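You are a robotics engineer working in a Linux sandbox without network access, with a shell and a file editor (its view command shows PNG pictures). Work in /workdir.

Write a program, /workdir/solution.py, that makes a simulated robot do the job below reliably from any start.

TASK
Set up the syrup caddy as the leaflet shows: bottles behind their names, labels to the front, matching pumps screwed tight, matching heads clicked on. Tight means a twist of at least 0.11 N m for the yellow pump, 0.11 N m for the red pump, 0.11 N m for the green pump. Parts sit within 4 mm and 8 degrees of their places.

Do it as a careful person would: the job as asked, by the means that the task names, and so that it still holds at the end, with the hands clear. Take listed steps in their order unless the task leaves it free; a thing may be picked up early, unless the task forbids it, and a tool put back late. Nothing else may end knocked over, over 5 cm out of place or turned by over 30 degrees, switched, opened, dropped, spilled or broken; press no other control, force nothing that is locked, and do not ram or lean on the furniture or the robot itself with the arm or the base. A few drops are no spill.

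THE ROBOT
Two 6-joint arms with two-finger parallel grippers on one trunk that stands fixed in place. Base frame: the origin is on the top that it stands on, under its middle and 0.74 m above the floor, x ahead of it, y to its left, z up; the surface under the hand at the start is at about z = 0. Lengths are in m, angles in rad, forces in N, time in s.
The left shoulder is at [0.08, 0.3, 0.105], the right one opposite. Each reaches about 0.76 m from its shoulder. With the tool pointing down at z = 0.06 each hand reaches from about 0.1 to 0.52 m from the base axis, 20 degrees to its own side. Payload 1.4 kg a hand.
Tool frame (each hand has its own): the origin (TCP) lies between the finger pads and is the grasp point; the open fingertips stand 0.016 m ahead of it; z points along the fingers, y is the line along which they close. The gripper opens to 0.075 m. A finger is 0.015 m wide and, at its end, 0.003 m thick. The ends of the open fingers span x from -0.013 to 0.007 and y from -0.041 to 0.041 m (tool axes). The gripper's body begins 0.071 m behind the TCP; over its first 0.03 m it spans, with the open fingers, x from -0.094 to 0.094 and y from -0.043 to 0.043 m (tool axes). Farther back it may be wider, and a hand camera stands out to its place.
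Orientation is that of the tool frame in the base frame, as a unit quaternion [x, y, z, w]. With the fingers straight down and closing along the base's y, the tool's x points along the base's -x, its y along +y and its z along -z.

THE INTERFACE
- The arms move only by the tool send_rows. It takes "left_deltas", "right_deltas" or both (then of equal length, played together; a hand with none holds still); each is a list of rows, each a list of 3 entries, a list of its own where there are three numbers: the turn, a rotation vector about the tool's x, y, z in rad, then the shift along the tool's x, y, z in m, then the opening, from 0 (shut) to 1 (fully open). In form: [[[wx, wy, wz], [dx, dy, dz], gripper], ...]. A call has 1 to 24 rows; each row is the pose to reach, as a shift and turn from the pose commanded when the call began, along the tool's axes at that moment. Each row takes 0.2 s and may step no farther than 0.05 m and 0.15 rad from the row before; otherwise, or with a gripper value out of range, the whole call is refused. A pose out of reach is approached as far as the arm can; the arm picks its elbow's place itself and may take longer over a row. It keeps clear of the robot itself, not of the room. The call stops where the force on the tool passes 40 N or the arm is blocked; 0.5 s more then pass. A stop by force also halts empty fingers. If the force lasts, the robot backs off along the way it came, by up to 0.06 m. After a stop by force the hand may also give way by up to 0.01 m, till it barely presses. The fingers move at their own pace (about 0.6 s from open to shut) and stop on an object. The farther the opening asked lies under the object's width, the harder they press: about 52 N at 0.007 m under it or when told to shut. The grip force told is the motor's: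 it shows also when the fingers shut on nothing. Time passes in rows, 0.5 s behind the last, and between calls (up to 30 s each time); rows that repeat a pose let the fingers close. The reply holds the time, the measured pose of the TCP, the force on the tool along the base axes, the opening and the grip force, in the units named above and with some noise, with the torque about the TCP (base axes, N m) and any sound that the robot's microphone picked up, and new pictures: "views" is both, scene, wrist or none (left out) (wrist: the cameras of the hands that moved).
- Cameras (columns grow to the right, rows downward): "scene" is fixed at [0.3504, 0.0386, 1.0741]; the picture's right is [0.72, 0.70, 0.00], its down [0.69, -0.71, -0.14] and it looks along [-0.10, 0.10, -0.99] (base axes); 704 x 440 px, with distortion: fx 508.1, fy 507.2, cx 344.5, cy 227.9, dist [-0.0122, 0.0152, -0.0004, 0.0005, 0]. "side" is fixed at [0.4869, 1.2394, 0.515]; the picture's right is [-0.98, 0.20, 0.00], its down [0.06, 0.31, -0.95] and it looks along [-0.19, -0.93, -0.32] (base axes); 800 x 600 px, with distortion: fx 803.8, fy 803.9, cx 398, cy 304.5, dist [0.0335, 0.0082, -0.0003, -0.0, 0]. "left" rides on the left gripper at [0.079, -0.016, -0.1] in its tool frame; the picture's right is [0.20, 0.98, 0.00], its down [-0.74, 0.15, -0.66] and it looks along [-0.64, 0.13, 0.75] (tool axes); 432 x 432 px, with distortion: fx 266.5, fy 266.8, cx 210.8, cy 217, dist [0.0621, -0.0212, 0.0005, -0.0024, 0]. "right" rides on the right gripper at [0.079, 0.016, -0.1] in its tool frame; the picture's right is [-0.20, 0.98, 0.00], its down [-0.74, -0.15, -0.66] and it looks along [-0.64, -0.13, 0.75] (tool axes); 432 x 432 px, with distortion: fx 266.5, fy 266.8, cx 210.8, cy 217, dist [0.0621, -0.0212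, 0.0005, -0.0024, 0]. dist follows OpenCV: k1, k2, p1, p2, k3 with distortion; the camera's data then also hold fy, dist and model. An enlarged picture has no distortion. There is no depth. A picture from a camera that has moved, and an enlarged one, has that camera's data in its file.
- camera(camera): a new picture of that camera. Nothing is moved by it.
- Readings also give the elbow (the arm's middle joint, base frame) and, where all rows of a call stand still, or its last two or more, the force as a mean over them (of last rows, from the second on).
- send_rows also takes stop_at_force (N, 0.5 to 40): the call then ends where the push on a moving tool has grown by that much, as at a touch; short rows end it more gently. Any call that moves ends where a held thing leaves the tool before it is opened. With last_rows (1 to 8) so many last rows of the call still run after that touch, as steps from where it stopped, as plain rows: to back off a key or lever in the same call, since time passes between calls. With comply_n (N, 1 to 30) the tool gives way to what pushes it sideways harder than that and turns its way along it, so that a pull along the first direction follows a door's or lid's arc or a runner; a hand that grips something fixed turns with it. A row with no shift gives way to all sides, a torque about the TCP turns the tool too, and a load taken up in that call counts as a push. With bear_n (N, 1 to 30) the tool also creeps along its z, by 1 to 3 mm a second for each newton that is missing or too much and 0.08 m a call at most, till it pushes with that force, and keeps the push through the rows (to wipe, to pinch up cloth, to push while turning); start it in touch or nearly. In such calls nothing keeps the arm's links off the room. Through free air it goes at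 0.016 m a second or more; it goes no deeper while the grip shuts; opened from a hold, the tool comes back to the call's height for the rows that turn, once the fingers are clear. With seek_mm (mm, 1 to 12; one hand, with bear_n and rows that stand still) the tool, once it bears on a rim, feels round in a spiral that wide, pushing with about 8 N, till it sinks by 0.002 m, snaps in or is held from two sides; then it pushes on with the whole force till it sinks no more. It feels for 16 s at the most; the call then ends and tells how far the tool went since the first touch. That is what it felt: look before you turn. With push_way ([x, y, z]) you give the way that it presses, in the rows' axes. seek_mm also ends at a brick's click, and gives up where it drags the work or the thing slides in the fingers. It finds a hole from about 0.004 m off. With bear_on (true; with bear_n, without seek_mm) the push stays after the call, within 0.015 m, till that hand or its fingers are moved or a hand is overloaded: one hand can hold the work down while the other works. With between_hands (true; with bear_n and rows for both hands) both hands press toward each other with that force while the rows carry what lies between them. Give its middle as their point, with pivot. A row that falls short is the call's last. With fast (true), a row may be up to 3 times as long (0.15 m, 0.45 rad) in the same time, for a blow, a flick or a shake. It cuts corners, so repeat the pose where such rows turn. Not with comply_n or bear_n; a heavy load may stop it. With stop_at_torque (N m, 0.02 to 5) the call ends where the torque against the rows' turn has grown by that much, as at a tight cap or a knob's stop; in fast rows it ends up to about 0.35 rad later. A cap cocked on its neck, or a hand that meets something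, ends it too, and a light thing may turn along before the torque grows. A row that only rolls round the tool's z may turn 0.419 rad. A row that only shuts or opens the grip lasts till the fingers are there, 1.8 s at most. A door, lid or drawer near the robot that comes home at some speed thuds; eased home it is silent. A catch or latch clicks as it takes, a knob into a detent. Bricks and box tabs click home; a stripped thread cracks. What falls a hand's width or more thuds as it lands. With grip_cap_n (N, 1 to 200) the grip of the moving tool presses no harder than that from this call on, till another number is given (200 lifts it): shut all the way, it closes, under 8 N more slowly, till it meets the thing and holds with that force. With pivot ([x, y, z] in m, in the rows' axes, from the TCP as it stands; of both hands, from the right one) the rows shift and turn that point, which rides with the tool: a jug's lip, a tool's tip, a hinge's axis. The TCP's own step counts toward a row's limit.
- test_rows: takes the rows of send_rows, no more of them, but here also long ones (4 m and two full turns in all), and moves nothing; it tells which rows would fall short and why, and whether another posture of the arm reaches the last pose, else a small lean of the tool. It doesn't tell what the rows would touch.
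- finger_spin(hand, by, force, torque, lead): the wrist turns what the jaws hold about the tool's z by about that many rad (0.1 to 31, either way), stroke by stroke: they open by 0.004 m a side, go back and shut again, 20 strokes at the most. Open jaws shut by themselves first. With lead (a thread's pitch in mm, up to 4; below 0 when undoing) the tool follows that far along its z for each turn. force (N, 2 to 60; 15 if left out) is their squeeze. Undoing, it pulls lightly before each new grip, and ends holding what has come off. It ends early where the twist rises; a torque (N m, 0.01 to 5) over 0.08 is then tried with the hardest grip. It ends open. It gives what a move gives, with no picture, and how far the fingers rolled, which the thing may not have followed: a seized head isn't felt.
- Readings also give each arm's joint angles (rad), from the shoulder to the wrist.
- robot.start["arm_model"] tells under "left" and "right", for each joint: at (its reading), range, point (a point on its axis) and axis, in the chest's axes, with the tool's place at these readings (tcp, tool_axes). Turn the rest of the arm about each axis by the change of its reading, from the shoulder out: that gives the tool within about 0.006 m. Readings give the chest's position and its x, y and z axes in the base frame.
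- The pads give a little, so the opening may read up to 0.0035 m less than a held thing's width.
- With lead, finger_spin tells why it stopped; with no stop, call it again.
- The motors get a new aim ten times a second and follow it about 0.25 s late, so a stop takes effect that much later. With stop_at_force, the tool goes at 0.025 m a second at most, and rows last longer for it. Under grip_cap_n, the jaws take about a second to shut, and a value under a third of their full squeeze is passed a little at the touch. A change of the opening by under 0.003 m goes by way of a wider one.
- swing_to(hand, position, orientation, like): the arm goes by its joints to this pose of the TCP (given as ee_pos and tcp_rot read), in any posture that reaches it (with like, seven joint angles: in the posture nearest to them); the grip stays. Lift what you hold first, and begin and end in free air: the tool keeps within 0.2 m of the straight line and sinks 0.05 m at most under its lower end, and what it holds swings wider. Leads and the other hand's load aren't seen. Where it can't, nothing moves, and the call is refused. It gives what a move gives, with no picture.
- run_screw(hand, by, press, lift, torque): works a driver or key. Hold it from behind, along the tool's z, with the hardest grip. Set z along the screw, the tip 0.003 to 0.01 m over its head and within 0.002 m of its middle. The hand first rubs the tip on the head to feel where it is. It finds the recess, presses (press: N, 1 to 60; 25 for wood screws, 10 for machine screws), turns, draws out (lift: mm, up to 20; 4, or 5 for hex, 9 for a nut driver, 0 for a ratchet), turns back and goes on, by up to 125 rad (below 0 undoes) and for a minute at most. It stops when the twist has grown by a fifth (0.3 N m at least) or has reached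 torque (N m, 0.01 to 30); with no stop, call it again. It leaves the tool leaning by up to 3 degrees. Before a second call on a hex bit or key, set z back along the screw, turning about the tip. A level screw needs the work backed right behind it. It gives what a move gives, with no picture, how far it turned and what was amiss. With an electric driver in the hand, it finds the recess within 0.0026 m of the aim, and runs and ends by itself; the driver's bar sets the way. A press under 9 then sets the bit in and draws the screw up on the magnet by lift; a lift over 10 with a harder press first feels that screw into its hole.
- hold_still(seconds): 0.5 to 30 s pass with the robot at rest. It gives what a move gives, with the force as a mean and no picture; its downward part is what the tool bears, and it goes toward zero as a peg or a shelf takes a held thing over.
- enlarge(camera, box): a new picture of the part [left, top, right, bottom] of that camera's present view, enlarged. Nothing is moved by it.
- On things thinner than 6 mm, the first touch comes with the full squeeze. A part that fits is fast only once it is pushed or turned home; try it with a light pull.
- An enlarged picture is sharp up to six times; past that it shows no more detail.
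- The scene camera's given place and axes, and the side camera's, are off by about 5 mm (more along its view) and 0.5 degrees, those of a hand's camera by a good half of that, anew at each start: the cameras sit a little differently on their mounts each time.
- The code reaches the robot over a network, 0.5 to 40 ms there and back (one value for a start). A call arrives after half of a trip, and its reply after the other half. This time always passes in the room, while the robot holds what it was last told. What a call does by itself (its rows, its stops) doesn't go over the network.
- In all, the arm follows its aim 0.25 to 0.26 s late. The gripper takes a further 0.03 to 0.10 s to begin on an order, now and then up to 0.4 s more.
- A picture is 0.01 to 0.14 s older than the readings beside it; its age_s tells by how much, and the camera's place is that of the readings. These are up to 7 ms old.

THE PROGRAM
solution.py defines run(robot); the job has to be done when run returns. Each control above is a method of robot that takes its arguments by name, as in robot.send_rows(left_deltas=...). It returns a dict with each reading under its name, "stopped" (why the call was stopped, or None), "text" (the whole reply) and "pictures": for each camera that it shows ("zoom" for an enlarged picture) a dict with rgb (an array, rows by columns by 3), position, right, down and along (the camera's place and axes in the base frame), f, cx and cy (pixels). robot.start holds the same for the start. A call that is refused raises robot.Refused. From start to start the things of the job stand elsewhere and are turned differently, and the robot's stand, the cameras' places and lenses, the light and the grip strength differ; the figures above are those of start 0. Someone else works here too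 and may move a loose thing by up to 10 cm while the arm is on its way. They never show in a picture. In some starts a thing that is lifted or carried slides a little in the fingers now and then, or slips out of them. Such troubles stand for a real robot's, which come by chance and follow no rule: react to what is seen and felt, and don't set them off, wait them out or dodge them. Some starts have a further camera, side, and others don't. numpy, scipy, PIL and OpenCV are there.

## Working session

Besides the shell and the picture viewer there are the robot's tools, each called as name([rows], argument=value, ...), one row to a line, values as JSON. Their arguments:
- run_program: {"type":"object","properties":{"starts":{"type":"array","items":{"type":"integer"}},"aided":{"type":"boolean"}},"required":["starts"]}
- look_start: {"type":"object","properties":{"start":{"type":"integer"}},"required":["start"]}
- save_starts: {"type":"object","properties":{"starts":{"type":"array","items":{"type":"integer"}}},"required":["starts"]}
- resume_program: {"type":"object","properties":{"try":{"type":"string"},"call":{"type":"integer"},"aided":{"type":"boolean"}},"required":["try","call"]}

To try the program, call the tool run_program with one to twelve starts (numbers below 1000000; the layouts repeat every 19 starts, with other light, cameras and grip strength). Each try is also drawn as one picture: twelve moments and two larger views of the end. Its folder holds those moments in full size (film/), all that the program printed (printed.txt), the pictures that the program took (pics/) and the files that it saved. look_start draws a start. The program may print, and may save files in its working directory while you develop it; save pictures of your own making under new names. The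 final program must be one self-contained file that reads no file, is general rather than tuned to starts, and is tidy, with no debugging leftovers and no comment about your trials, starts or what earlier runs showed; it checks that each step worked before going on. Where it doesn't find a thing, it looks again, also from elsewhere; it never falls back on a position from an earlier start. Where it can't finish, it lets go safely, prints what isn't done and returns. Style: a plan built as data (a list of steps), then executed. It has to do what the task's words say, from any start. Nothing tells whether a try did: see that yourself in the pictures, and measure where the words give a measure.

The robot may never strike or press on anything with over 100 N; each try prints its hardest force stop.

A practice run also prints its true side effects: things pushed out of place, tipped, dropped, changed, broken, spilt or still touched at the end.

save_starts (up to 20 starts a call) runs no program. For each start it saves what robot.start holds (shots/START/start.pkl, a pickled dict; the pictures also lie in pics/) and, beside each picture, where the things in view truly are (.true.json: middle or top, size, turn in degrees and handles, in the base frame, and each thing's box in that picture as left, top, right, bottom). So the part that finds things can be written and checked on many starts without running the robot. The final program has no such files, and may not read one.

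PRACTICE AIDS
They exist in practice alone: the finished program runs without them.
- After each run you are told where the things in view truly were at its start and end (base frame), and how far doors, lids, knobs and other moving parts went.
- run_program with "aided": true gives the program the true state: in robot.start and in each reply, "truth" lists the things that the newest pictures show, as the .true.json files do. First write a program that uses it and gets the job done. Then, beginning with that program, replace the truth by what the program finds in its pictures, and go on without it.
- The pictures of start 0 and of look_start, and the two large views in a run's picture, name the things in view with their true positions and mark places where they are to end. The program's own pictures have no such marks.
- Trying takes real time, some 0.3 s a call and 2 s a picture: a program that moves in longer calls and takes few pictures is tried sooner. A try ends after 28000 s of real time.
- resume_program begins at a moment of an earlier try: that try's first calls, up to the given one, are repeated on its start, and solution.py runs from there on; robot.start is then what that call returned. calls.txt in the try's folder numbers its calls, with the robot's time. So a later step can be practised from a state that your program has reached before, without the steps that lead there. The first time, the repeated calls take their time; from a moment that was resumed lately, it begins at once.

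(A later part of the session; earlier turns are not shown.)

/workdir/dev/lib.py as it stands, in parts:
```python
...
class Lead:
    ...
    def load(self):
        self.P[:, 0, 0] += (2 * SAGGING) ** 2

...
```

```bash
cd /workdir/dev; cat src/65_survey.py src/20_shapes.py
```

```text
# ---------------------------------------------------------------- finding the things

NAMES = ['leaflet', 'caddy', 'stand'] + [f'{colour} {kind}' for kind in ('bottle', 'pump', 'head') for colour in COLOURS[::-1]]
FOUND = 0.52
FARTHEST_MOVED = 0.15
UNPLACED = spread(200, 0.2, 0.2, 30)
# How the table is swept for a kind of thing: the step (m), the turn (degrees) and the turn after which it looks the same.
SWEEPS = {'leaflet': (0.02, 6, 360), 'caddy': (0.012, 6, 180), 'stand': (0.008, 6, 180), 'bottle': (0.008, 18, 90),
          'head': (0.005, 24, 360)}


def scene_view(world):
    """The scene camera's picture, made sharper from enlarged parts."""
    view, parts = world.view('scene'), []
    reach = view.pixels(world.scene.at, world.ground())
    for cell in np.ndindex(3, 3):
        low, high = view.size * cell // 3, view.size * np.add(cell, 1) // 3
        if ((reach >= low) & (reach < high)).all(1).any():
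            parts.append(View(world.robot.enlarge(camera='scene', box=np.r_[low, high].tolist())['pictures']['zoom']))
    return view.patched(parts, 3)


def perches(world, thing):
    """The places on other things where this one may be found, as those things and poses on them."""
    places = {'bottle': [('caddy', shift(x * SLOT_PITCH, 0, SLOT_FLOOR)) for x in (-1, 0, 1)],
              'pump': [('stand', shift(x * STAND_PITCH, 0, STAND_HEIGHT)) for x in (-1, 0, 1)]
              + [(f'{thing.colour} bottle', shift(0, 0, PUMP_LOOSE))],
              'head': [(f'{thing.colour} pump', upright(HEAD_SEAT * UP, yaw * DEG)) for yaw in range(0, 360, 30)]}
    return [(world.things[name], local) for name, local in places.get(thing.kind, []) if name in world.things]


def table_poses(world, view, camera, thing, blockers):
    """Rough poses on the table in which the view may show the thing, and how far they may be off."""
    step, turn, period = SWEEPS[thing.kind]
    spots = world.ground(step)
    spots = spots[view.inside(view.pixels(camera, spots), -0.05 * view.f)]
    if thing.name in world.things:
        spots = spots[norm(spots[:, :2] - thing.at[:2, 3], axis=1) < FARTHEST_MOVED]
    for other in world.beside(thing):
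        for solid in other.solids():
            spots = spots[solid.distance(place(inv(other.at), spots + 0.002 * UP)) > 0.005]
    if not len(spots):
        return [], None
    stances = upright(np.zeros(3), np.arange(0, period, turn) * DEG) @ pose(rot(0, -LEAFLET_LEAN * (thing.kind == 'leaflet')))
    mask = open_pixels(view, camera, blockers + [other for other in world.beside(thing) if other.kind != 'leaflet'])
    method = sweep_print if thing.kind == 'leaflet' else sweep
    return method(view, camera, thing, spots, stances, step, mask, 10), spread(0.8 * step / MM, 0.2, 0.2, 0.6 * turn)


def sightings(world, view, camera, thing, blockers):
    """Where the view may show the thing: how well it fits there, its pose and what it stands on."""
    groups = [(base, [base.at @ local], 2 * SEATS[thing.kind] + spread(0, 0, 0, 10 * (thing.kind == 'head')))
              for base, local in perches(world, thing)]
    if thing.kind in SWEEPS:
        groups.append((None, *table_poses(world, view, camera, thing, blockers)))
    eye, others, ground = camera[:3, 3], world.beside(thing) + blockers, world.ground()
    ground = ground[view.shows(camera, ground, others)]
    for base, starts, doubt in [group for group in groups if group[1] and len(ground)]:
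        table = np.median(logs(view.smooth[view.nearest(view.pixels(camera, ground))]), 0)
        for at in likely_poses(view, camera, thing, others, starts, doubt, min(len(starts), 6)):
            fit = Fit([view], camera, [thing.moved(at)], block_diag(1e-10 * np.eye(6), doubt), others, view.span(camera, at, 0.003))
            found = fit.things[0]
            shown = view.shows(camera, found.outline(eye, 0.003)[0], others).mean()
            if shown > 0.3 and (not thing.colour or has_colour(view, camera, found, others, table)):
                yield fit.merit - 0.25 * max(0.8 - shown, 0), found.at, base


def search(world, eye, view, name, blockers):
    """Look for a thing all over the view, and take it up where it is found."""
    thing = world.things.get(name) or Thing(*name.split()[::-1], local=np.eye(4))
    merit, at, base = max(sightings(world, view, eye.at, thing, blockers), key=lambda found: found[0], default=(0, None, None))
    say('   search', name, round(merit, 2), base and base.name, None if at is None else (at[:3, 3] * 1000).round())
    if merit < FOUND:
        return
    if name in world.things and thing.kind in ('caddy', 'stand'):
        world.belief.put(thing, None, upright(at[:3, 3], yaw_of(thing.at) + wrap(yaw_of(at) - yaw_of(thing.at), np.pi)), UNPLACED)
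    else:
        thing = world.add(thing.moved(at), UNPLACED if base is None else 2 * SEATS[thing.kind], base)
    if base is None:
        world.observe(eye, [view], [thing], blockers, view.span(eye.at, at, 0.003))
        world.belief.loosen(thing, ON_TABLE if thing.colour else 0.5 * ON_TABLE)


def out_of_place(world, eye, view, blockers):
    """The things that the view should show and doesn't."""
    things = world.in_view(eye, view, [thing for thing in world.things.values() if thing.kind != 'leaflet'], blockers)
    missed = []
    for thing in things:
        others = [other for other in world.things.values() if other is not thing] + blockers
        doubt = world.belief.doubt([eye, thing]) + block_diag(np.zeros((6, 6)), spread(1.5, 0.3, 0.3, 2))
        if view.shows(eye.at, thing.outline(eye.at[:3, 3], 0.003)[0], others).mean() > 0.4:
            fit = Fit([view], eye.at, [thing], doubt, others, view.span(eye.at, thing.at, 0.006))
            if fit.support[thing.name] < 0.9 * MET:
                say('   out of place', thing.name, round(fit.support[thing.name], 2))
                missed.append(thing)
    return missed


def take_stock(world, eye, view, blockers, unseen):
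    """Search the view for what is missing; gives the spots that remain unseen, or none if nothing is missing now."""
    for name in NAMES:
        if name not in world.things:
            search(world, eye, view, name, blockers)
    around = unseen[:, None] + 0.025 * np.array([[1, 0, 0.4], [-1, 0, 0.4], [0, 1, 0.4], [0, -1, 0.4]])
    shown = view.shows(eye.at, around.reshape(-1, 3), list(world.things.values()) + blockers).reshape(-1, 4).all(1)
    return unseen[~shown & (len(world.things) < len(NAMES))]


def survey(world):
    """Check where things are and find those that are missing: from above, with the arms aside, then with the hands."""
    for arm in world.arms:
        world.park(arm)
    view = scene_view(world)
    search(world, world.scene, view, 'leaflet', world.robot_parts())
    for thing in out_of_place(world, world.scene, view, world.robot_parts()):
        if thing.kind in ('caddy', 'stand'):
            search(world, world.scene, view, thing.name, world.robot_parts())
    for thing in out_of_place(world, world.scene, view, world.robot_parts()):
        if thing.colour and not any(other.parent is thing for other in world.things.values()):
            world.lose(thing)
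    unseen = take_stock(world, world.scene, view, world.robot_parts(), world.ground())
    if len(unseen):
        covered = unseen[~hidden(world.scene.at[:3, 3], unseen, list(world.things.values()) + world.fixtures)]
        for arm in world.arms if len(covered) else []:
            world.park(arm, covered)
        unseen = take_stock(world, world.scene, scene_view(world), world.robot_parts(), unseen)
    for _ in range(10):
        if not len(unseen):
            break
        apart = norm(unseen[:, None] - unseen, axis=-1) < 0.1
        patch = apart[(apart @ centrality(unseen)).argmax()]
        arm = min(world.arms, key=lambda arm: norm((unseen[patch].mean(0) - arm.home[:3, 3])[:2] + 0.1 * world.random.normal(size=2)))
        posture, unseen = world.viewpoint(arm, unseen[patch] + 0.01 * UP, near=0.28, far=0.4), unseen[~patch]
        if posture is not None:
            world.make_ready(arm)
            world.travel(arm, posture, FULL_OPENING)
            world.look(arm)
            unseen = take_stock(world, arm.camera, world.view(arm.hand), world.robot_parts(arm) + [arm.fingers], unseen)


# ---------------------------------------------------------------- shapes of the things

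PAINTS = ('yellow', 'red', 'green', 'dark', 'white', 'any')
COLOURS = PAINTS[:3]
OWN = 'own'


class Solid:
    """The convex hull of some points (mm), swollen by a radius. Without a paint it only hides and blocks."""

    def __init__(self, points, paint=None, radius=0.0, trust=1.0, foot=None, turned=False):
        points = np.asarray(points, float) * MM
        self.centre, self.half = (points.max(0) + points.min(0)) / 2, np.ptp(points, axis=0) / 2 + radius * MM
        self.corner = self.half[0] if turned else radius * MM
        hull = ConvexHull(points)
        self.points = points[hull.vertices]
        self.planes = np.unique(hull.equations.round(6), axis=0) - [0, 0, 0, radius * MM]
        self.paint, self.radius, self.trust = paint, radius * MM, trust
        self.foot = -np.inf if foot is None else foot * MM
        self.middle = self.points.mean(0)
        self.reach = norm(self.points - self.middle, axis=1).max() + self.radius

    def rim(self, eye):
        """Starts and ends of the pieces of the silhouette from that eye."""
        ahead = unit(self.middle - eye)
        across = unit(np.cross(ahead, [0.31, 0.57, 0.76]))
        rays = self.points - eye
        flat = rays @ np.c_[across, np.cross(ahead, across)] / np.maximum(rays @ ahead, 1e-3)[:, None]
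        order = cv2.convexHull((flat * 1000).astype(np.float32), returnPoints=False).ravel()
        return self.points[order], self.points[np.roll(order, -1)]

    def distance(self, points):
        """Signed distance to the upright box or cylinder around this solid."""
        out = abs(points - self.centre) - self.half
        x, y = out[:, 0] + self.corner, out[:, 1] + self.corner
        side = np.hypot(np.maximum(x, 0), np.maximum(y, 0)) + np.minimum(np.maximum(x, y), 0) - self.corner
        return np.hypot(np.maximum(side, 0), np.maximum(out[:, 2], 0)) + np.minimum(np.maximum(side, out[:, 2]), 0)

    def hides(self, eye, points, margin):
        """Whether the sight line from the eye to each point passes through this solid."""
        height = self.planes[:, :3] @ eye + self.planes[:, 3] - margin
        slope = (points - eye) @ self.planes[:, :3].T
        cut = -height / np.where(abs(slope) < 1e-12, 1e-12, slope)
        enter = np.where(slope < 0, cut, 0).max(1)
        leave = np.where(slope >= 0, cut, 1).min(1)
        return (enter < leave) & (enter < 1)


def block(x, y, z, paint=None, radius=0.0, **more):
    corners = [(a, b, c) for a in (x[0] + radius, x[1] - radius) for b in (y[0] + radius, y[1] - radius)
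               for c in (z[0] + radius, z[1] - radius)]
    return Solid(corners, paint, radius, **more)


def lathe(profile, paint=None, radius=0.0, sides=32, **more):
    """A round solid from (radius, height) pairs."""
    turn = np.arange(sides) * 2 * np.pi / sides
    rings = [np.c_[r * np.cos(turn), r * np.sin(turn), np.full(sides, z)] for r, z in profile]
    return Solid(np.vstack(rings), paint, radius, turned=True, **more)


class Frame:
    """A closed line (mm) on a face, anticlockwise as seen from outside: a label, a plate or a pocket's rim."""

    def __init__(self, corners, paint, trust=1.0, least=0.15):
        self.points = np.asarray(corners, float) * MM
        self.middle = self.points.mean(0)
        self.facing = unit(np.cross(self.points[1] - self.points[0], self.points[2] - self.points[1]))
        self.paint, self.trust, self.least, self.radius, self.foot = paint, trust, least, 0.0, -np.inf

    def rim(self, eye):
        seen = len(self.points) if unit(eye - self.middle) @ self.facing > self.least else 0
        return self.points[:seen], np.roll(self.points, -1, 0)[:seen]


def plate(x, y, z, paint, **more):
    return Frame([(x[0], y, z[0]), (x[1], y, z[0]), (x[1], y, z[1]), (x[0], y, z[1])], paint, **more)


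def patch(x, y, z, paint, **more):
    return Frame([(x[0], y[0], z), (x[1], y[0], z), (x[1], y[1], z), (x[0], y[1], z)], paint, **more)


def ring(r, z, paint, **more):
    turn = np.arange(32) * np.pi / 16
    return Frame(np.c_[r * np.cos(turn), r * np.sin(turn), np.full(32, z)], paint, **more)


# Every thing has z up and its front (names, label, spout) toward -y.
SLOT_PITCH = 0.09
SLOT_FLOOR = 0.009
CADDY_HEIGHT = 0.036
BOTTLE_HEIGHT = 0.124
COLLAR_HEIGHT = 0.020
TUBE_LENGTH = 0.092
PUMP_LOOSE = 0.116
PUMP_TIGHT = 0.110
HEAD_SEAT = 0.0355
HEAD_HEIGHT = 0.021
STAND_HEIGHT = 0.112
STAND_PITCH = 0.062
LEAFLET_LEAN = 30 * DEG

SHAPES = {
    'caddy': [block((-135, 135), (-40, 40), (0, 36), 'dark', 1.5, foot=5)]
    + [patch((x - 27.2, x + 27.2), (-27.2, 27.2), 35.8, 'any', trust=0.3) for x in (-90, 0, 90)]
    + [plate((x - 36, x + 36), -40.3, (9.6, 32), 'any', trust=0.5, least=0.25) for x in (-90, 0, 90)],
    'bottle': [block((-24.6, 24.6), (-24.6, 24.6), (0.3, 90), OWN, 6.0, trust=0.5),
               lathe([(22, 90), (14, 106)]), lathe([(13, 106), (13, 124)], 'any', trust=0.3),
               ring(16.5, 109.7, 'any', trust=0.5), ring(13, 124, 'any', trust=0.5), ring(10.5, 124, 'any', trust=0.5),
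               Frame([(-21, -24.7, 85), (21, -24.7, 85), (24.7, -21, 85), (24.7, 21, 85), (21, 24.7, 85),
                      (-21, 24.7, 85), (-24.7, 21, 85), (-24.7, -21, 85)], OWN, trust=0.5, least=0.85)],
    'pump': [lathe([(17.3, 0), (17.3, 18.5), (15.8, 20)], OWN),
             lathe([(8.5, 20), (8.5, 35.5)], 'any', trust=0.5),
             lathe([(4.5, 35.5), (4.5, 44), (3, 46)], 'any', trust=0.5),
             lathe([(8.5, 0), (8.5, -12), (2.75, -24)]),
             lathe([(2.75, -24), (2.75, -89), (1.8, -92)], 'any', sides=16)],
    'head': [lathe([(11.9, 0), (11.9, 19), (10.3, 20.8)], OWN),
             block((-3.8, 3.8), (-35.9, -8), (12.3, 19.2), OWN, 1.5)],
    'stand': [block((-100, 100), (-25, 25), (109, 112), 'any'), block((-100, 100), (-40, 40), (0, 3), 'any'),
              block((-100, -97), (-25, 25), (3, 109), 'any'), block((97, 100), (-25, 25), (3, 109), 'any')],
    'leaflet': [block((-210, 210), (0, 3), (0, 305), 'white')],
    'wall': [block((-1500, 1500), (115, 300), (0, 900))],
    'foot': [lathe([(42, 0), (42, 140)]), block((-40, 40), (-100, 100), (0, 6))],
    'post': [lathe([(50, 0), (50, 105)]), lathe([(34, 105), (34, 150)])],
    'pole': [lathe([(24, 0), (24, 900)], sides=12)],
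    'upper arm': [block((-38, 38), (-45, 45), (-35, 300))],
    'forearm': [block((-35, 280), (-40, 40), (-35, 95))],
    'wrist': [block((-35, 102), (-36, 36), (-38, 38)), block((-35, 50), (-40, 40), (30, 108))],
    'hand': [block((-94, 10), (-62, 62), (-88, -50)), block((-76, -12), (-32, 32), (-170, -85)),
             block((-50, 8), (-52, 52), (-50, 16)), block((-15, 105), (-36, 36), (-132, -85))],
}


class Thing(Body):
    """A body with the shape of some kind of thing, in some colour."""

    def __init__(self, kind, colour=None, local=None, parts=None):
        super().__init__(local)
        self.kind, self.colour = kind, colour
        self.parts = SHAPES[kind] if parts is None else parts
        self.name, self.origin = f'{colour} {kind}' if colour else kind, None

    def moved(self, at):
        return Thing(self.kind, self.colour, at, self.parts)

    def solids(self):
        return [part for part in self.parts if isinstance(part, Solid)]

    def outline(self, eye, step, others=()):
        """Points on the edges seen from the eye, their outward normals, paints and trusts."""
        at = self.at
        local = place(inv(at), eye[None])[0]
        found = [np.zeros((0, 9))]
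        for part in self.parts:
            if part.paint is None:
                continue
            starts, ends = part.rim(local)
            if not len(starts):
                continue
            lengths = norm(ends - starts, axis=1)
            passed = np.cumsum(lengths)
            count = int(np.clip(passed[-1] / step, 12, 240))
            along = (np.arange(count) + 0.5) * passed[-1] / count
            k = np.searchsorted(passed, along)
            tangents = unit(ends - starts)[k]
            points = ends[k] - tangents * (passed[k] - along)[:, None]
            normals = unit(np.cross(tangents, points - local))
            normals *= np.sign(((points - part.middle) * normals).sum(1))[:, None]
            points = points + part.radius * normals
            seen = points[:, 2] > part.foot
            paints = np.full(count, PAINTS.index(self.colour if part.paint == OWN else part.paint))
            trusts = np.full(count, part.trust)
            for solid in self.solids():
                if solid is not part and solid.paint is not None:
                    seen &= ~solid.hides(local, points + 0.0012 * unit(local - points), 0.0)
                    if solid.paint == part.paint == OWN:
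                        same = solid.hides(local, local + 2 * (points - local), 0.0005)
                        paints[same], trusts[same] = PAINTS.index('any'), 0.1 * part.trust
            found.append(np.c_[points, normals, paints, trusts, np.full(count, self.parts.index(part))][seen])
        rows = np.vstack(found)
        points, normals = place(at, rows[:, :3]), rows[:, 3:6] @ at[:3, :3].T
        seen = ~hidden(eye, points, others)
        return points[seen], normals[seen], rows[seen, 6].astype(int), rows[seen, 7], rows[seen, 8].astype(int)


def fingers(opening):
    """The fingers and their rails as the hand's camera sees them."""
    tip = [(-6.2, 0, 16), (-6.2, 2, 16), (6, 0, 16), (6, 2.8, 16), (-40.3, 1, -25), (-40.3, 3, -25), (6.4, 1, -25),
           (6.4, 10, -25), (4.4, 10, -25)]
    root = [(-34, 1, -18), (-34, 5, -18), (6.4, 1, -18), (6.4, 9, -18), (-70, 2, -55), (-70, 12, -55), (9, 2, -55),
            (9, 24, -55)]
    parts = [block((-94, 12), (-70, 70), (-85, -53))]
    for side in (-1, 1):
        tip_at, root_at = ((np.array(points) + [0, opening / MM / 2, 0]) * [1, side, 1] for points in (tip, root))
        parts += [Solid(tip_at, 'dark', foot=-16), Solid(root_at)]
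    return parts


def hidden(eye, points, things, margin=0.001):
    """Whether any of the things stands between the eye and each point."""
    covered = np.zeros(len(points), bool)
    rays = unit(points - eye)
    for thing in things:
        at = thing.at
        back = inv(at)
        local_eye, local_points = place(back, eye[None])[0], place(back, points)
        for solid in thing.solids():
            near = norm(np.cross(rays, place(at, solid.middle[None])[0] - eye), axis=1) < solid.reach + margin
            if near.any():
                covered[near] |= solid.hides(local_eye, local_points[near], margin)
    return covered
```

```bash
cd /workdir/dev; cat r5.py; cat p11.py; cat pr3.py; cat harness.py r2.py log.py
```

```text
import traceback
def say(*a): pass
def run(robot):
    W=World(robot);out=[];rs=np.random.default_rng(0)
    try:
        seed(W,robot.start['truth']);th=W.things;W.things={};raise_hands(W,None);W.things=th
        for a in W.arms: W.park(a)
        t=Thing('head','yellow',upright([.132,.237,0],-172*DEG)@shift(0,.012,0));W.things.pop('yellow head',None)
        W.travel(W.arms[0],np.array([.8,-.1,1,1.4,0,0]),.075,.15);W.travel(W.arms[1],np.array([.6,-.1,1,1.4,0,0]),.075,.15)
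        for arm in W.arms:
            N=60000;Y,Ti,Le,As=rs.uniform(-180,180,N),rs.uniform(-45,60,N),rs.uniform(-35,35,N),rs.choice([0,-.01,.01],N)
            G=tool_pose((.0125+abs(np.sin(Le*DEG))*(.012+abs(As)))[:,None]*UP,Y*DEG,Ti*DEG)@pose(rot(0,Le*DEG))@pose(p=np.c_[0*As,As,0*As-.0125]);T=t.at@G
            q=arm.joints(T);ok=(slack(q)>.04)&(q[:,2]>.6);ok[ok]=arm.guard_gap(q[ok])>-.04;idx=np.flatnonzero(ok);cl=np.zeros(N)
            for a in(0,1):
                m=idx[(As[idx]!=0)==a];cl[m]=np.concatenate([W.room(arm,.044+.013*a,leeway=.1).clearance(q[c]) for c in np.array_split(m,20)])
            idx=np.flatnonzero(cl>.001);g=arm.guard_gap(q[idx]);idx=idx[np.argsort(-g-rs.uniform(0,.03,len(g)))][:500];print(len(g))
            for i in idx:
                m=-1
                for d in range(0,30,3):
                    S=inv(arm.aim)@shift(np.array([-.7,.71,0])*d*MM)@T[i]
                    tx=robot.test_rows(**{arm.hand+'_deltas':[[Rotation.from_matrix(S[:3,:3]).as_rotvec().tolist(),S[:3,3].tolist(),.58]]})['text']
                    if 'no clear' in tx: break
                    m=d
                out.append((arm.hand,Y[i],Ti[i],Le[i],As[i]*1e3,cl[i]*1e3,arm.guard_gap(q[[i]])[0]*1e3,m,T[i],tx))
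    except Exception: print(traceback.format_exc()[-300:])
    pickle.dump(out,open('probe3.pkl','wb'))
from p1 import *
np.set_printoptions(precision=0)
W=setup(6);t=W.things['yellow head'];h=HANDLING['head'];follow(W.arms[0],np.array([[1.2,-.1,1,1.4,0,0]]))
for arm in W.arms:
 for lean in(0,-12,12,-20,20,-28,28):
  for aside in(0,-.008,.008):
    if lean*aside>0 and 0: continue
    Y,Ti=[x.ravel() for x in np.meshgrid(np.r_[30:151:6,-144:-35:6],range(-38,49,3))]
    G=tool_pose((.0125+abs(np.sin(lean*DEG))*(.012+abs(aside)))*UP,Y*DEG,Ti*DEG)@pose(rot(0,lean*DEG))@shift(0,aside,-.0125)
    op=.044+1.3*abs(aside);q=arm.joints(t.at@G);cl=W.room(arm,op,without=[t],leeway=.1).clearance(q);ok=(cl>.004)&(slack(q)>.04)&(q[:,2]>.6)
    if ok.any():
        g=np.where(ok,arm.guard_gap(np.nan_to_num(q)),-1);i=g.argmax()
        if g[i]>0.004: print(arm.hand,'lean',lean,'aside',aside,'y',Y[i],'t',Ti[i],'g%.0f c%.0f'%(g[i]*1e3,cl[i]*1e3),q[i]/DEG)
import sys,pickle,glob,os;os.chdir('/workdir');sys.path.insert(0,'dev')
from lib import *
from scipy.optimize import minimize
np.set_printoptions(precision=0,suppress=True,linewidth=170)
o=sum([pickle.load(open(f,'rb')) for f in glob.glob('runs/*/probe2.pkl')],[])
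o=[x for x in o if 'other arm' not in x[-1]]
def data(sel):
    X=[x for x in o if sel(x)];T=np.array([x[2] for x in X]);T[:,:3,3]*=1000
    return T,np.array([1 if x[0]==0 else -1 for x in X]),np.array(['no clear' not in x[-1] for x in X]),np.array([x[3] for x in X])
def fit(T,side,ok,c,Ks,n=6):
    def gap(p,K):
        S=p[:4*K].reshape(K,4);bx,z0,z1,hy,hx=p[4*K:]
        pts=S[None,:,:3]*np.c_[np.ones(len(T)),side,np.ones(len(T))][:,None]
        P=np.einsum('nij,nkj->nki',T[:,:3,:3],pts)+T[:,None,:3,3]-c-[bx,0,0];P[...,2]-=np.clip(P[...,2],z0,z1);P[...,1]-=np.clip(P[...,1],-abs(hy),abs(hy));P[...,0]-=np.clip(P[...,0],-abs(hx),abs(hx))
        return (norm(P,axis=-1)-S[:,3]).min(1)
    rs=np.random.default_rng(0)
    for K in Ks:
        best=[]
        for t in range(n):
            S=np.array([[-18,0,-77,133],[79,-16,-100,100],[0,0,-10,90],[-44,0,-166,110],[-60,0,-70,100]],float)[:K]+rs.normal(0,10*(t>0),(K,4))
            p0=np.r_[S.ravel(),0,rs.uniform(0,40),rs.uniform(70,140),rs.uniform(0,20),rs.uniform(0,5)]
            f=lambda p:np.logaddexp(0,-gap(p,K)*np.where(ok,1,-1)/2).clip(0,5).sum()+.002*np.logaddexp(0,-gap(p,K)*np.where(ok,1,-1)).sum()
            r=minimize(f,p0,method='Powell');r=minimize(f,r.x);best.append((r.fun,r.x))
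        v,p=min(best,key=lambda b:b[0]);g=gap(p,K);print(K,round(v,1),p,'\n  bad with gap>0',np.sort(g[~ok&(g>0)])[::-1][:14],(~ok&(g>0)).sum(),'ok with gap<0',np.sort(g[ok&(g<0)])[:14],(ok&(g<0)).sum(),flush=True)
if __name__=='__main__':
    T,s,ok,q=data(lambda x:x[1]==0);print(len(T),ok.sum());fit(T,s,ok,np.array([60,300,0]),(2,3,4),3)
    T,s,ok,q=data(lambda x:x[1]==2);print(len(T),ok.sum());fit(T,s,ok,np.array([0,0,0]),(2,3),3)
def truth_things(tr):
    out={}
    for t in tr:
        n=t['name'];c=np.array(t['centre'],float);y=t['yaw']*DEG
        col=[v for k,v in dict(vanilla='yellow',cherry='red',mint='green',yellow='yellow',red='red',green='green').items() if k in n]
        col=col[0] if col else None
        kind=n.split()[-1]
        if kind not in('leaflet','caddy','bottle','pump','head','stand'): continue
        if kind=='leaflet': T=upright(c,y)@pose(rot(0,-30*DEG),(0,-.093,-c[2]))
        else: T=upright(c,y)@shift({'caddy':(0,0,-.018),'bottle':(0,0,-.062),'pump':(0,0,.023),'head':(0,.012,-.011),'stand':(0,0,-.056)}[kind])
        th=Thing(kind,col,T);th.tilt=t.get('tilt');out[th.name]=th
    return out
def sh(t): return np.r_[t[:3]*1000,t[3:]/DEG].round(1)
def seed(W,tr):
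    for t in truth_things(tr).values(): W.add(t,spread(2,0.3,0.2,1.5) if t.kind!='pump' else spread(2,.6,1,.01))
class Fake:
    def __init__(s,st): s.start=st
import traceback,re
LINES=[]
def say(*a): LINES.append(' '.join(str(x) for x in a))
def ab(n): return ''.join(w[0] for w in n.split())
_look=World.look;_fit=Fit.__init__;FITS=[]
def fit_(s,*a,**k): _fit(s,*a,**k);FITS.append(s)
Fit.__init__=fit_
def look_(W,arm,watched=(),focus=None):
    c=arm.at;n=len(W.robot.L);FITS.clear();was=[t.local for t in watched];s=_look(W,arm,watched,focus);tr=truth_things(W.robot.L[n][2].get('truth') or [])
    w=[]
    for t,b in zip(watched,was):
        f=[f for f in FITS if list(f.support)==[t.name]]
        w.append('%s[%s] d%s'%(ab(t.name),' '.join('%.2f'%x.merit for x in f),sh(twist(b,t.local)))+(' e%s'%sh(twist(tr[t.name].at,t.at))[[0,1,2,5]] if t.name in tr else ''))
    say('  #%d'%(len(W.robot.L)-1),sh(twist(c,arm.at))[:3],' '.join('%s%.0f'%(ab(n),100*v) for n,v in FITS[0].support.items()),'|',' '.join(w));return s
World.look=look_
def run(robot):
    R=Log(robot);W=World(R)
    try: execute(W)
    except Exception: print(traceback.format_exc()[-600:])
    finally:
        tr=truth_things(robot.camera(camera='scene').get('truth') or [])
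        if 'caddy' in tr:
            c=inv(tr['caddy'].at);say('END',' '.join('%s%s'%(ab(n),sh(twist(np.eye(4),c@t.at))[[0,1,2,5]]) for n,t in tr.items() if t.colour))
        R.save();open('say.txt','w').write(re.sub(r'(?<=\[) +| +(?= )|(?<=\d)\.(?=[ \]])','','\n'.join(LINES)))
import pickle,numpy as np
np.set_printoptions(precision=2,suppress=True,linewidth=170)
class Log:
    def __init__(s,robot): s.r=robot;s.L=[('start',{},s.strip(robot.start))];s.Refused=robot.Refused;s.start=robot.start;s.n=0;s.tag=None
    def strip(s,r):
        import cv2
        r=dict(r)
        r['pictures']={c:{k:(cv2.imencode('.png',v)[1].tobytes() if k=='rgb' else v) for k,v in p.items()} for c,p in r.get('pictures',{}).items()}
        return r
    def __getattr__(s,n):
        def f(**k):
            r=getattr(s.r,n)(**k);s.L.append((n,dict(k,tag=s.tag),s.strip(r)));return r
        return f
    def save(s): pickle.dump(s.L,open('log.pkl','wb'))
def load(run):
    import cv2,glob
    L=pickle.load(open(glob.glob(f'/workdir/runs/{run}*/log.pkl')[0],'rb'))
    for n,k,r in L:
        for p in r['pictures'].values(): p['rgb']=cv2.imdecode(np.frombuffer(p['rgb'],np.uint8),1)
    return L
```

```bash
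cd /workdir/dev; cat src/30_vision.py
```

```text
# ---------------------------------------------------------------- fitting outlines to pictures

# How each paint shows in the logarithms of red, green and blue.
PAINT_AXES = np.array([[0.4, 0.6, -1.0], [1.0, -0.8, -0.2], [-1.0, 1.0, 0.0], [-0.2, -0.2, -0.2], [-1.3, 0.1, 1.5],
                       [0.33, 0.33, 0.33]], np.float32)
WHITE, ANY = PAINTS.index('white'), PAINTS.index('any')
LEAST_POINTS = 12


def logs(rgb):
    return np.log(rgb + np.float32(14))


class View:
    """A picture without distortion, and the pose that its camera reports."""

    def __init__(self, picture):
        self.f, self.centre = picture['f'], np.array([picture['cx'], picture['cy']])
        self.rgb = picture['rgb']
        self.size = np.array(self.rgb.shape[1::-1])
        if picture.get('dist') is not None:
            lens = np.array([[self.f, 0, picture['cx']], [0, self.f, picture['cy']], [0, 0, 1]])
            given = lens.copy()
            given[1, 1] = picture.get('fy', self.f)
            maps = cv2.initUndistortRectifyMap(given, np.array(picture['dist'], float), None, lens,
                                               tuple(self.size), cv2.CV_32FC1)
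            self.rgb = cv2.remap(self.rgb, *maps, cv2.INTER_CUBIC, borderMode=cv2.BORDER_REPLICATE)
        self.smooth = cv2.GaussianBlur(self.rgb.astype(np.float32), (0, 0), 0.8)
        axes = np.array([picture['right'], picture['down'], picture['along']]).T
        self.told = pose(Rotation.from_matrix(axes).as_matrix(), picture['position'])
        self.slopes = {}

    def remade(self, rgb, f, centre):
        view = copy.copy(self)
        view.rgb, view.f, view.centre, view.size, view.slopes = rgb, f, centre, np.array(rgb.shape[1::-1]), {}
        view.smooth = cv2.GaussianBlur(rgb.astype(np.float32), (0, 0), 0.8)
        return view

    def around(self, pixels, border):
        """The part of the view around these pixels."""
        low = np.clip(pixels.min(0) - border, 0, self.size - 8).astype(int)
        high = np.clip(pixels.max(0) + border, low + 8, self.size).astype(int)
        return self.remade(self.rgb[low[1]:high[1], low[0]:high[0]], self.f, self.centre - low)

    def patched(self, parts, zoom):
        """The view blown up, with enlarged views of its parts laid over it."""
        rgb = cv2.resize(self.rgb, None, fx=zoom, fy=zoom, interpolation=cv2.INTER_CUBIC)
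        f, centre = self.f * zoom, (self.centre + 0.5) * zoom - 0.5
        for part in parts:
            warp = np.c_[np.eye(2) * f / part.f, centre - part.centre * f / part.f]
            below = cv2.warpAffine(rgb, warp, tuple(part.size), flags=cv2.WARP_INVERSE_MAP, borderMode=cv2.BORDER_REPLICATE)
            matched = cv2.convertScaleAbs(part.rgb, alpha=below.mean() / part.rgb.mean())
            cv2.warpAffine(matched, warp, rgb.shape[1::-1], rgb, cv2.INTER_LINEAR, cv2.BORDER_TRANSPARENT)
        return self.remade(rgb, f, centre)

    def pixels(self, camera, points):
        local = (points - camera[:3, 3]) @ camera[:3, :3]
        return local[..., :2] / np.maximum(local[..., 2:], 1e-5) * self.f + self.centre

    def inside(self, pixels, border=2):
        return ((pixels >= border) & (pixels < self.size - 1 - border)).all(-1)

    def span(self, camera, at, length):
        """The angle that a length at that pose spans, with some pixels added."""
        return length / norm(at[:3, 3] - camera[:3, 3]) + 1.5 / self.f

    def shows(self, camera, points, others):
        """Whether each point lies in the picture and is hidden by none of the other things."""
        return self.inside(self.pixels(camera, points), 4) & ~hidden(camera[:3, 3], points, others)

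    def nearest(self, pixels, stride=1):
        column, row = np.moveaxis(np.clip(np.rint(pixels / stride), 0, (self.size - 1) // stride).astype(int), -1, 0)
        return row, column

    def sample(self, pixels):
        pixels = pixels.astype(np.float32)
        return cv2.remap(self.smooth, pixels[..., 0], pixels[..., 1], cv2.INTER_LINEAR,
                         borderMode=cv2.BORDER_REPLICATE)

    def edges(self, pixels, normals, paints, reach):
        """Offsets along each normal, and how much each offset looks like a step off that paint."""
        offsets = np.arange(-np.ceil(reach) - 2.5, np.ceil(reach) + 2.6, 0.5)
        line = pixels[:, None] + offsets[:, None] * normals[:, None]
        side = 1.5 * normals[:, None, ::-1] * [1, -1]
        colours = (self.sample(line - side) + self.sample(line) + self.sample(line + side)) / 3
        tone = np.einsum('nsc,nc->ns', logs(colours), PAINT_AXES[paints])
        fitting = np.where(paints[:, None] == ANY, 1, np.clip((tone[:, :-8] - tone[:, 8:]) / 0.15, 0, 1))
        steep = norm(colours[:, 5:-3] - colours[:, 3:-5], axis=-1)
        before, here, after = steep[:, :-2], steep[:, 1:-1], steep[:, 2:]
        peak = (here > before) & (here >= after)
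        exact = offsets[5:-5] + 0.25 * (before - after) / np.minimum(before - 2 * here + after, -1e-6)
        return np.where(peak, exact, 0), peak * fitting[:, 1:-1] * here ** 2 / (here ** 2 + 7.0 ** 2), here

    def agreement(self, pixels, normals, paints, blur):
        """How well the picture shows an edge of that paint and direction at each of these pixels (0 to 1)."""
        stride = max(int(blur / 1.4), 1)
        if blur not in self.slopes:
            tones = cv2.GaussianBlur(logs(self.smooth), (0, 0), blur)[::stride, ::stride] @ PAINT_AXES.T
            slopes = np.stack(np.gradient(tones, axis=(1, 0)), -1) * np.float32(2.5 * np.hypot(blur, 1.2) / stride)
            tinted = norm(slopes[:, :, WHITE], axis=-1) > norm(slopes[:, :, ANY], axis=-1)
            slopes[tinted, ANY], self.slopes[blur] = slopes[tinted, WHITE], slopes
        slope = self.slopes[blur][(*self.nearest(pixels, stride), paints)]
        fall = -(slope * normals).sum(-1)
        fall = np.where(paints == ANY, abs(fall), fall)
        steep = norm(slope, axis=-1) + 1e-6
        return np.clip(fall / steep, 0, 1) ** 4 * steep / (steep + 0.12) * self.inside(pixels)


def image_normals(camera, normals):
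    return unit((normals @ camera[:3, :3])[..., :2])


class Fit:
    """The poses of a camera and of things that put the things' outlines on the edges in its views.

    doubt is the joint covariance of the poses given; reach is how far off, in rad, an edge may be at most.
    With guess, a pose of the first thing, the fit begins there.
    support tells for each thing the share of its edge points that were met; merit rates the whole fit likewise.
    """

    def __init__(self, views, camera, things, doubt, others, reach, guess=None):
        self.camera, self.things = camera, [thing.moved(thing.at) for thing in things]
        first, prior = [camera] + [thing.at for thing in things], inv(doubt)
        self.covariance, self.doubt, self.reach = doubt, doubt, reach
        self.support, self.merit = {thing.name: 0.0 for thing in things}, 0.0
        if guess is not None:
            self.things[0].local = guess
        self.nudges = self.moved_from(first)
        for span in (1.0, 0.5, 0.25, 0.1):
            if not self.gather(views, others, span):
                break
            step = self.solve(prior, self.nudges)
            self.camera = nudge(self.camera, step[:6])
            for i, thing in enumerate(self.things, 1):
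                thing.correct(step[6 * i:6 * i + 6])
            self.nudges = self.moved_from(first)

    def moved_from(self, poses):
        return np.concatenate([twist(a, b) for a, b in zip(poses, [self.camera] + [thing.at for thing in self.things])])

    def gather(self, views, others, span):
        """Edge candidates around every outline point, and how the poses move those points."""
        eye, self.batches = self.camera[:3, 3], []
        sharpest = sorted(views, key=lambda view: -view.f)
        for i, thing in enumerate(self.things, 1):
            gap = max(5 * norm(thing.at[:3, 3] - eye) / sharpest[0].f, 0.0012)
            blockers = [other for other in self.things if other is not thing] + list(others)
            points, normals, paints, trusts, parts = thing.outline(eye, gap, blockers)
            left = np.ones(len(points), bool)
            for view in sharpest:
                pixels = view.pixels(self.camera, points)
                use = left & view.inside(pixels, 4)
                left &= ~use
                if not use.any():
                    continue
                P, N = points[use], normals[use]
                depth = (P - eye) @ self.camera[:3, 2]
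                scale = view.f / depth / norm((N @ self.camera[:3, :3])[:, :2], axis=1)
                J = np.zeros((len(P), 6 * len(self.things) + 6))
                J[:, :6] = -np.c_[N, np.cross(P - eye, N)]
                J[:, 6 * i:6 * i + 6] = np.c_[N, np.cross(P - thing.at[:3, 3], N)]
                noise = np.hypot(0.45, 0.00012 * scale)
                unsure = 3 * np.sqrt(((J @ self.doubt) * J).sum(1)) + 0.0015
                reach = np.maximum(span * np.minimum(unsure * scale, self.reach * view.f), 4 * noise)
                found = view.edges(pixels[use], image_normals(self.camera, N), paints[use], reach.max())
                self.batches.append(dict(name=thing.name, J=J * scale[:, None], edges=found, noise=noise, reach=reach,
                                         trust=trusts[use], part=parts[use], view=view, points=P, normals=N, scale=scale))
        return bool(self.batches)

    def solve(self, prior, moved):
        """A robust least-squares step; each round picks the edge nearest to where the outline then lies."""
        step = np.zeros(len(moved))
        for tight in (0.6, 0.45, 0.35, 0.28, 0.22):
            A, b = prior.copy(), -prior @ moved
            for batch in self.batches:
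                offsets, likeness, steep = batch['edges']
                width = np.maximum(tight * batch['reach'], 1.5 * batch['noise'])
                miss = offsets - (batch['J'] @ step)[:, None]
                merit = likeness * steep ** 0.5 / (1 + (miss / width[:, None]) ** 2)
                pick = np.arange(len(miss)), merit.argmax(1)
                batch['miss'], batch['like'] = miss[pick], likeness[pick]
                weight = batch['trust'] * batch['like'] / (1 + (miss[pick] / width) ** 2) ** 2 / batch['noise'] ** 2 / 6
                A += (batch['J'].T * weight) @ batch['J']
                b += (batch['J'].T * weight) @ offsets[pick]
            step = np.linalg.solve(A, b)
        self.covariance = inv(A)
        names = np.concatenate([[batch['name']] * len(batch['miss']) for batch in self.batches])
        trust, like, miss, noise = (np.concatenate([batch[key] for batch in self.batches])
                                    for key in ('trust', 'like', 'miss', 'noise'))
        for name in set(names):
            mine = trust * (names == name)
            self.support[name] = mine @ ((like > 0.35) & (abs(miss) < 3 * noise)) / max(mine.sum(), LEAST_POINTS)
        self.merit = trust @ (np.minimum(like / 0.5, 1) / (1 + (miss / noise / 2.5) ** 4)) / max(trust.sum(), LEAST_POINTS)
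        return step


def sharpest_view(views, camera, point):
    """The most enlarged view that shows the point."""
    return max(views, key=lambda view: view.f * view.inside(view.pixels(camera, point)))


def likely_poses(view, camera, thing, others, starts, doubt, keep=3):
    """Of the poses that doubt scatters round each start, a few different ones that agree best with the view."""
    eye, random, found = camera[:3, 3], np.random.default_rng(0), []
    scale = view.f / norm(starts[0][:3, 3] - eye)
    marks = np.vstack([solid.points[::5] for solid in thing.solids()])
    width = np.sqrt(np.linalg.eigvalsh(doubt[:3, :3]).max()) * scale
    for start in starts:
        near = view.around(view.pixels(camera, place(start, marks)), 4 * width + 30)
        points, normals, paints, trusts, _ = thing.moved(start).outline(eye, max(5 / scale, 0.002), others)
        use = near.inside(near.pixels(camera, points), -10)
        use &= np.cumsum(use) % (use.sum() // 160 + 1) == 0
        if not use.any():
            continue
        points, normals, paints, trusts = points[use], image_normals(camera, normals[use]), paints[use], trusts[use]
        nudges = np.zeros((1, 6))
        for share, count in ((1.3, 900), (0.4, 400), (0.15, 300)):
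            nudges = np.resize(nudges, (count, 6)) + share * random.multivariate_normal(np.zeros(6), doubt, count)
            pixels = near.pixels(camera, place(nudge(start, nudges) @ inv(start), points))
            blur = 2.0 ** np.clip(np.floor(np.log2(0.3 * share * width)), 0, 3)
            scores = near.agreement(pixels, normals, paints, blur) @ trusts / max(trusts.sum(), LEAST_POINTS)
            best = distinct(pixels, scores, 2 * blur, 12)
            nudges = nudges[best]
        found += [(score, nudge(start, way)) for score, way in zip(scores[best], nudges)]
    if not found:
        return []
    scores, poses = map(np.array, zip(*found))
    return list(poses[distinct(view.pixels(camera, place(poses, marks)), scores, max(3, 0.001 * scale), keep)])


def open_pixels(view, camera, things):
    """A mask of the view that leaves out its rim and these things."""
    mask = np.zeros(view.size[::-1], np.uint8)
    mask[2:-2, 2:-2] = 1
    for thing in things:
        for solid in thing.solids():
            points = place(thing.at, solid.middle + (solid.points - solid.middle) * (1 + solid.radius / solid.half.min()))
            depths = (points - camera[:3, 3]) @ camera[:3, 2]
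            if (depths > 0.02).sum() > 2:
                hull = cv2.convexHull(view.pixels(camera, points[depths > 0.02]).astype(np.int32))
                cv2.fillConvexPoly(mask, hull, 0)
                cv2.polylines(mask, [hull], True, 0, int(0.008 * view.f / depths.max()) + 1)
    return mask


def sweep(view, camera, thing, spots, stances, step, mask, keep):
    """Of all the stances at all the spots, a step apart, a few different ones whose outlines agree best with the view."""
    eye, found = camera[:3, 3], []
    distance = np.median(norm(spots - eye, axis=1))
    blur = max(np.round(0.45 * step * view.f / distance), 1)
    cells = np.floor(spots[:, :2] / (0.18 * distance)) @ [1, 1000]
    for cell in np.unique(cells):
        mine = spots[cells == cell]
        middle = mine.mean(0)
        for stance in stances:
            points, normals, paints, trusts, _ = thing.moved(shift(middle) @ stance).outline(eye, step)
            use = slice(None, None, len(points) // 70 + 1)
            pixels = view.pixels(camera, points[use] + (mine - middle)[:, None])
            weights = mask[view.nearest(pixels)] * trusts[use]
            agreed = (view.agreement(pixels, image_normals(camera, normals[use]), paints[use], blur) * weights).sum(1)
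            scores = agreed / (0.7 * weights.sum(1) + 0.3 * trusts[use].sum())
            found += [(scores[k], shift(mine[k]) @ stance) for k in np.argsort(-scores)[:3]]
    scores, poses = map(np.array, zip(*found))
    marks = view.pixels(camera, place(poses, thing.solids()[0].points[::4]))
    return list(poses[distinct(marks, scores, 2.5 * step * view.f / distance, keep)])


def sweep_print(view, camera, thing, spots, stances, step, mask, keep):
    """Like sweep, for the leaflet: the poses in which its face covers most fine print and least plain ground."""
    grey = logs(view.smooth).mean(2)
    busy = cv2.blur((abs(grey - cv2.GaussianBlur(grey, (0, 0), 2.5)) > 0.03).astype(np.float32), (7, 7))
    busy = np.where(mask, np.minimum(busy / 0.3, 1) - 0.4, 0.15)
    face = thing.parts[0].centre + thing.parts[0].half * np.mgrid[-0.93:0.93:14j, 0:1, -0.9:0.9:10j].reshape(3, -1).T
    poses = pose(p=spots)[:, None] @ stances
    poses = poses[(poses[..., :3, 1] * unit(spots)[:, None]).sum(-1) > 0]
    scores = np.concatenate([busy[view.nearest(view.pixels(camera, place(some, face)))].sum(1) for some in np.array_split(poses, 20)])
    return list(poses[distinct(place(poses, face[::9]), scores, 2.5 * step, keep)])


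def distinct(pixels, scores, apart, count):
    """Indices of the best sets of pixels that lie some way from each other."""
    chosen, order = [], np.argsort(-scores)[:40 * count]
    while len(order) and len(chosen) < count:
        chosen.append(order[0])
        order = order[norm(pixels[order] - pixels[order[0]], axis=-1).mean(1) > apart]
    return chosen


def aim_camera(view, camera, things, others, reach, roll):
    """The camera turned, within reach and roll (rad), so that the things' outlines agree best with the view."""
    eye = camera[:3, 3]
    rows = [thing.outline(eye, 8 * norm(thing.at[:3, 3] - eye) / view.f,
                          [other for other in things if other is not thing] + list(others)) for thing in things]
    points, normals, paints, trusts = (np.concatenate([row[k] for row in rows]) for k in range(4))
    use = view.inside(view.pixels(camera, points), -0.5 * reach * view.f)
    if not use.any():
        return camera
    use &= np.cumsum(use) % (use.sum() // 350 + 1) == 0
    blur = max(1.5, round(reach * view.f / 12))
    steps = np.arange(-reach, reach * 1.01, 1.5 * blur / view.f)
    rolls = np.linspace(-roll, roll, 2 * int(roll * 120 / blur) + 1) if roll * 120 >= blur else [0.0]
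    turns = np.stack(np.meshgrid(steps, steps, rolls), -1).reshape(-1, 3)
    turns = Rotation.from_rotvec(turns).as_matrix()
    local = ((points[use] - eye) @ camera[:3, :3]) @ turns
    pixels = local[..., :2] / np.maximum(local[..., 2:], 1e-3) * view.f + view.centre
    score = view.agreement(pixels, image_normals(camera, normals[use]), paints[use], blur) @ trusts[use]
    return camera @ pose(turns[score.argmax()])
```

```bash
cd /workdir/dev; cat > pr4.py <<'E'
from pr3 import *
o3=pickle.load(open('runs/026_start6/probe3.pkl','rb'))
from collections import Counter
print(Counter(x[-1][:170] if 'no clear' in x[-1] else 'ok' for x in o3).most_common(1))
import re
print(Counter(re.sub(r'[-\d.]+','#',x[-1])[:260] for x in o3).most_common(6))
E
python3 pr4.py; cat p1.py
```

```text
[("right hand would fall short: row 1 (row 1: the arm would meet the robot's body; short by 0.004 m and 0.017 rad; no clear posture reaches the last pose from here; it does ", 51)]
[("right hand would fall short: row # (row #: the arm would meet the robot's body; short by # m and # rad; no clear posture reaches the last pose from here; it does with the tool turned by [#, #, #] rad about the base axes)", 306), ('left hand would fall short: row # (row #: joint # at its end (# is at the shoulder); short by # m and # rad; no clear posture reaches the last pose from here; it does with the tool turned by [#, #, #] rad about the base axes)', 189), ("left hand would fall short: row # (row #: the arm would meet the robot's body; short by # m and # rad; no clear posture reaches the last pose from here; it does with the tool turned by [#, #, #] rad about the base axes)", 128), ('left hand would fall short: row # (row #: joint # at its end (# is at the shoulder); short by # m and # rad; no clear posture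 reaches the last pose from here)', 108), ("right hand would fall short: row # (row #: the arm would meet the robot's body; short by # m and # rad; no clear posture reaches the last pose from here)", 98), ('right hand would fall short: row # (row #: the arm would meet the other arm; short by # m and # rad; no clear posture reaches the last pose from here; it does with the tool turned by [#, #, #] rad about the base axes)', 75)]
import sys,pickle,time,copy,os;os.chdir('/workdir');sys.path.insert(0,'dev')
import lib
from lib import *
from lay import layout
exec(open('dev/harness.py').read())
np.set_printoptions(precision=2,suppress=True,linewidth=170)
def f(m): return '---------' if m is None else '%s%.0f/%.1f'%(m.arm.hand[0],np.arcsin((m.grasp[:3,2]@np.cross(m.grasp[:3,1],UP)))/DEG,m.cost)+(lambda g:'(b%.0f)'%(g*1000) if g<.02 else '')(m.arm.guard_gap(m.arm.joints(m.source@m.grasp)[None])[0])+('o%.0f'%(m.opening*1e3) if .045<m.opening<.067 and m.opening!=.052 else '')
def follow(a,path,*x,**y): a.q=path[-1];a.correct(0)
Arm.follow=follow;World.make_ready=lambda W,a:W.trained.add(a);Arm.allows=lambda a,q:True;lib.search=lambda *a:None;World.view=lambda *a:None
def setup(k):
    W=World(Fake(pickle.load(open(f'shots/{k}/start.pkl','rb'))));seed(W,layout(k%19).values());W.things['leaflet'].local=W.things['leaflet'].local@shift(0,-.009,0)
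    th=W.things;W.things={'leaflet':th['leaflet']};raise_hands(W,None);W.things=th
    for a in W.arms: W.park(a)
    W.slots=dict(zip(COLOURS,(-.09,0,.09)));return W
if __name__=='__main__':
  for k in map(int,sys.argv[1:]):
    W=setup(k);t0=time.time();S=['']
    def aside(W,t,m): S[0]+=' [%s %s]'%(t.name[0],f(m));t.local=m.target
    lib.shift_aside=aside
    for c in COLOURS:
        try: free_head(W,f'{c} head')
        except Trouble as e: S[0]+=str(e)
    for kind in('bottle','pump','head'):
        S[0]+=' |'
        for c in COLOURS:
            t=W.things[f'{c} {kind}'];m=direct_move(W,t,*errand(W,t))
            if m is None:
                m=detour(W,t,*errand(W,t))
                if m: aside(W,t,m);m=direct_move(W,t,*errand(W,t))
            if kind=='head' or S[0][-1]==']' or m is None or m.cost>3: S[0]+=' '+f(m)
            t.local=raised(seat_pose(W,t),-.006*(kind=='pump'))
            if kind=='pump': a,g,h=stroke_for(W,t);S[0]+=' %s%.0f/%.0f'%(a.hand[0],lean_of(-g)/DEG,np.ptp(h)/DEG)
    print('%2d'%k,S[0],'%.0fs'%(time.time()-t0),flush=True)
```

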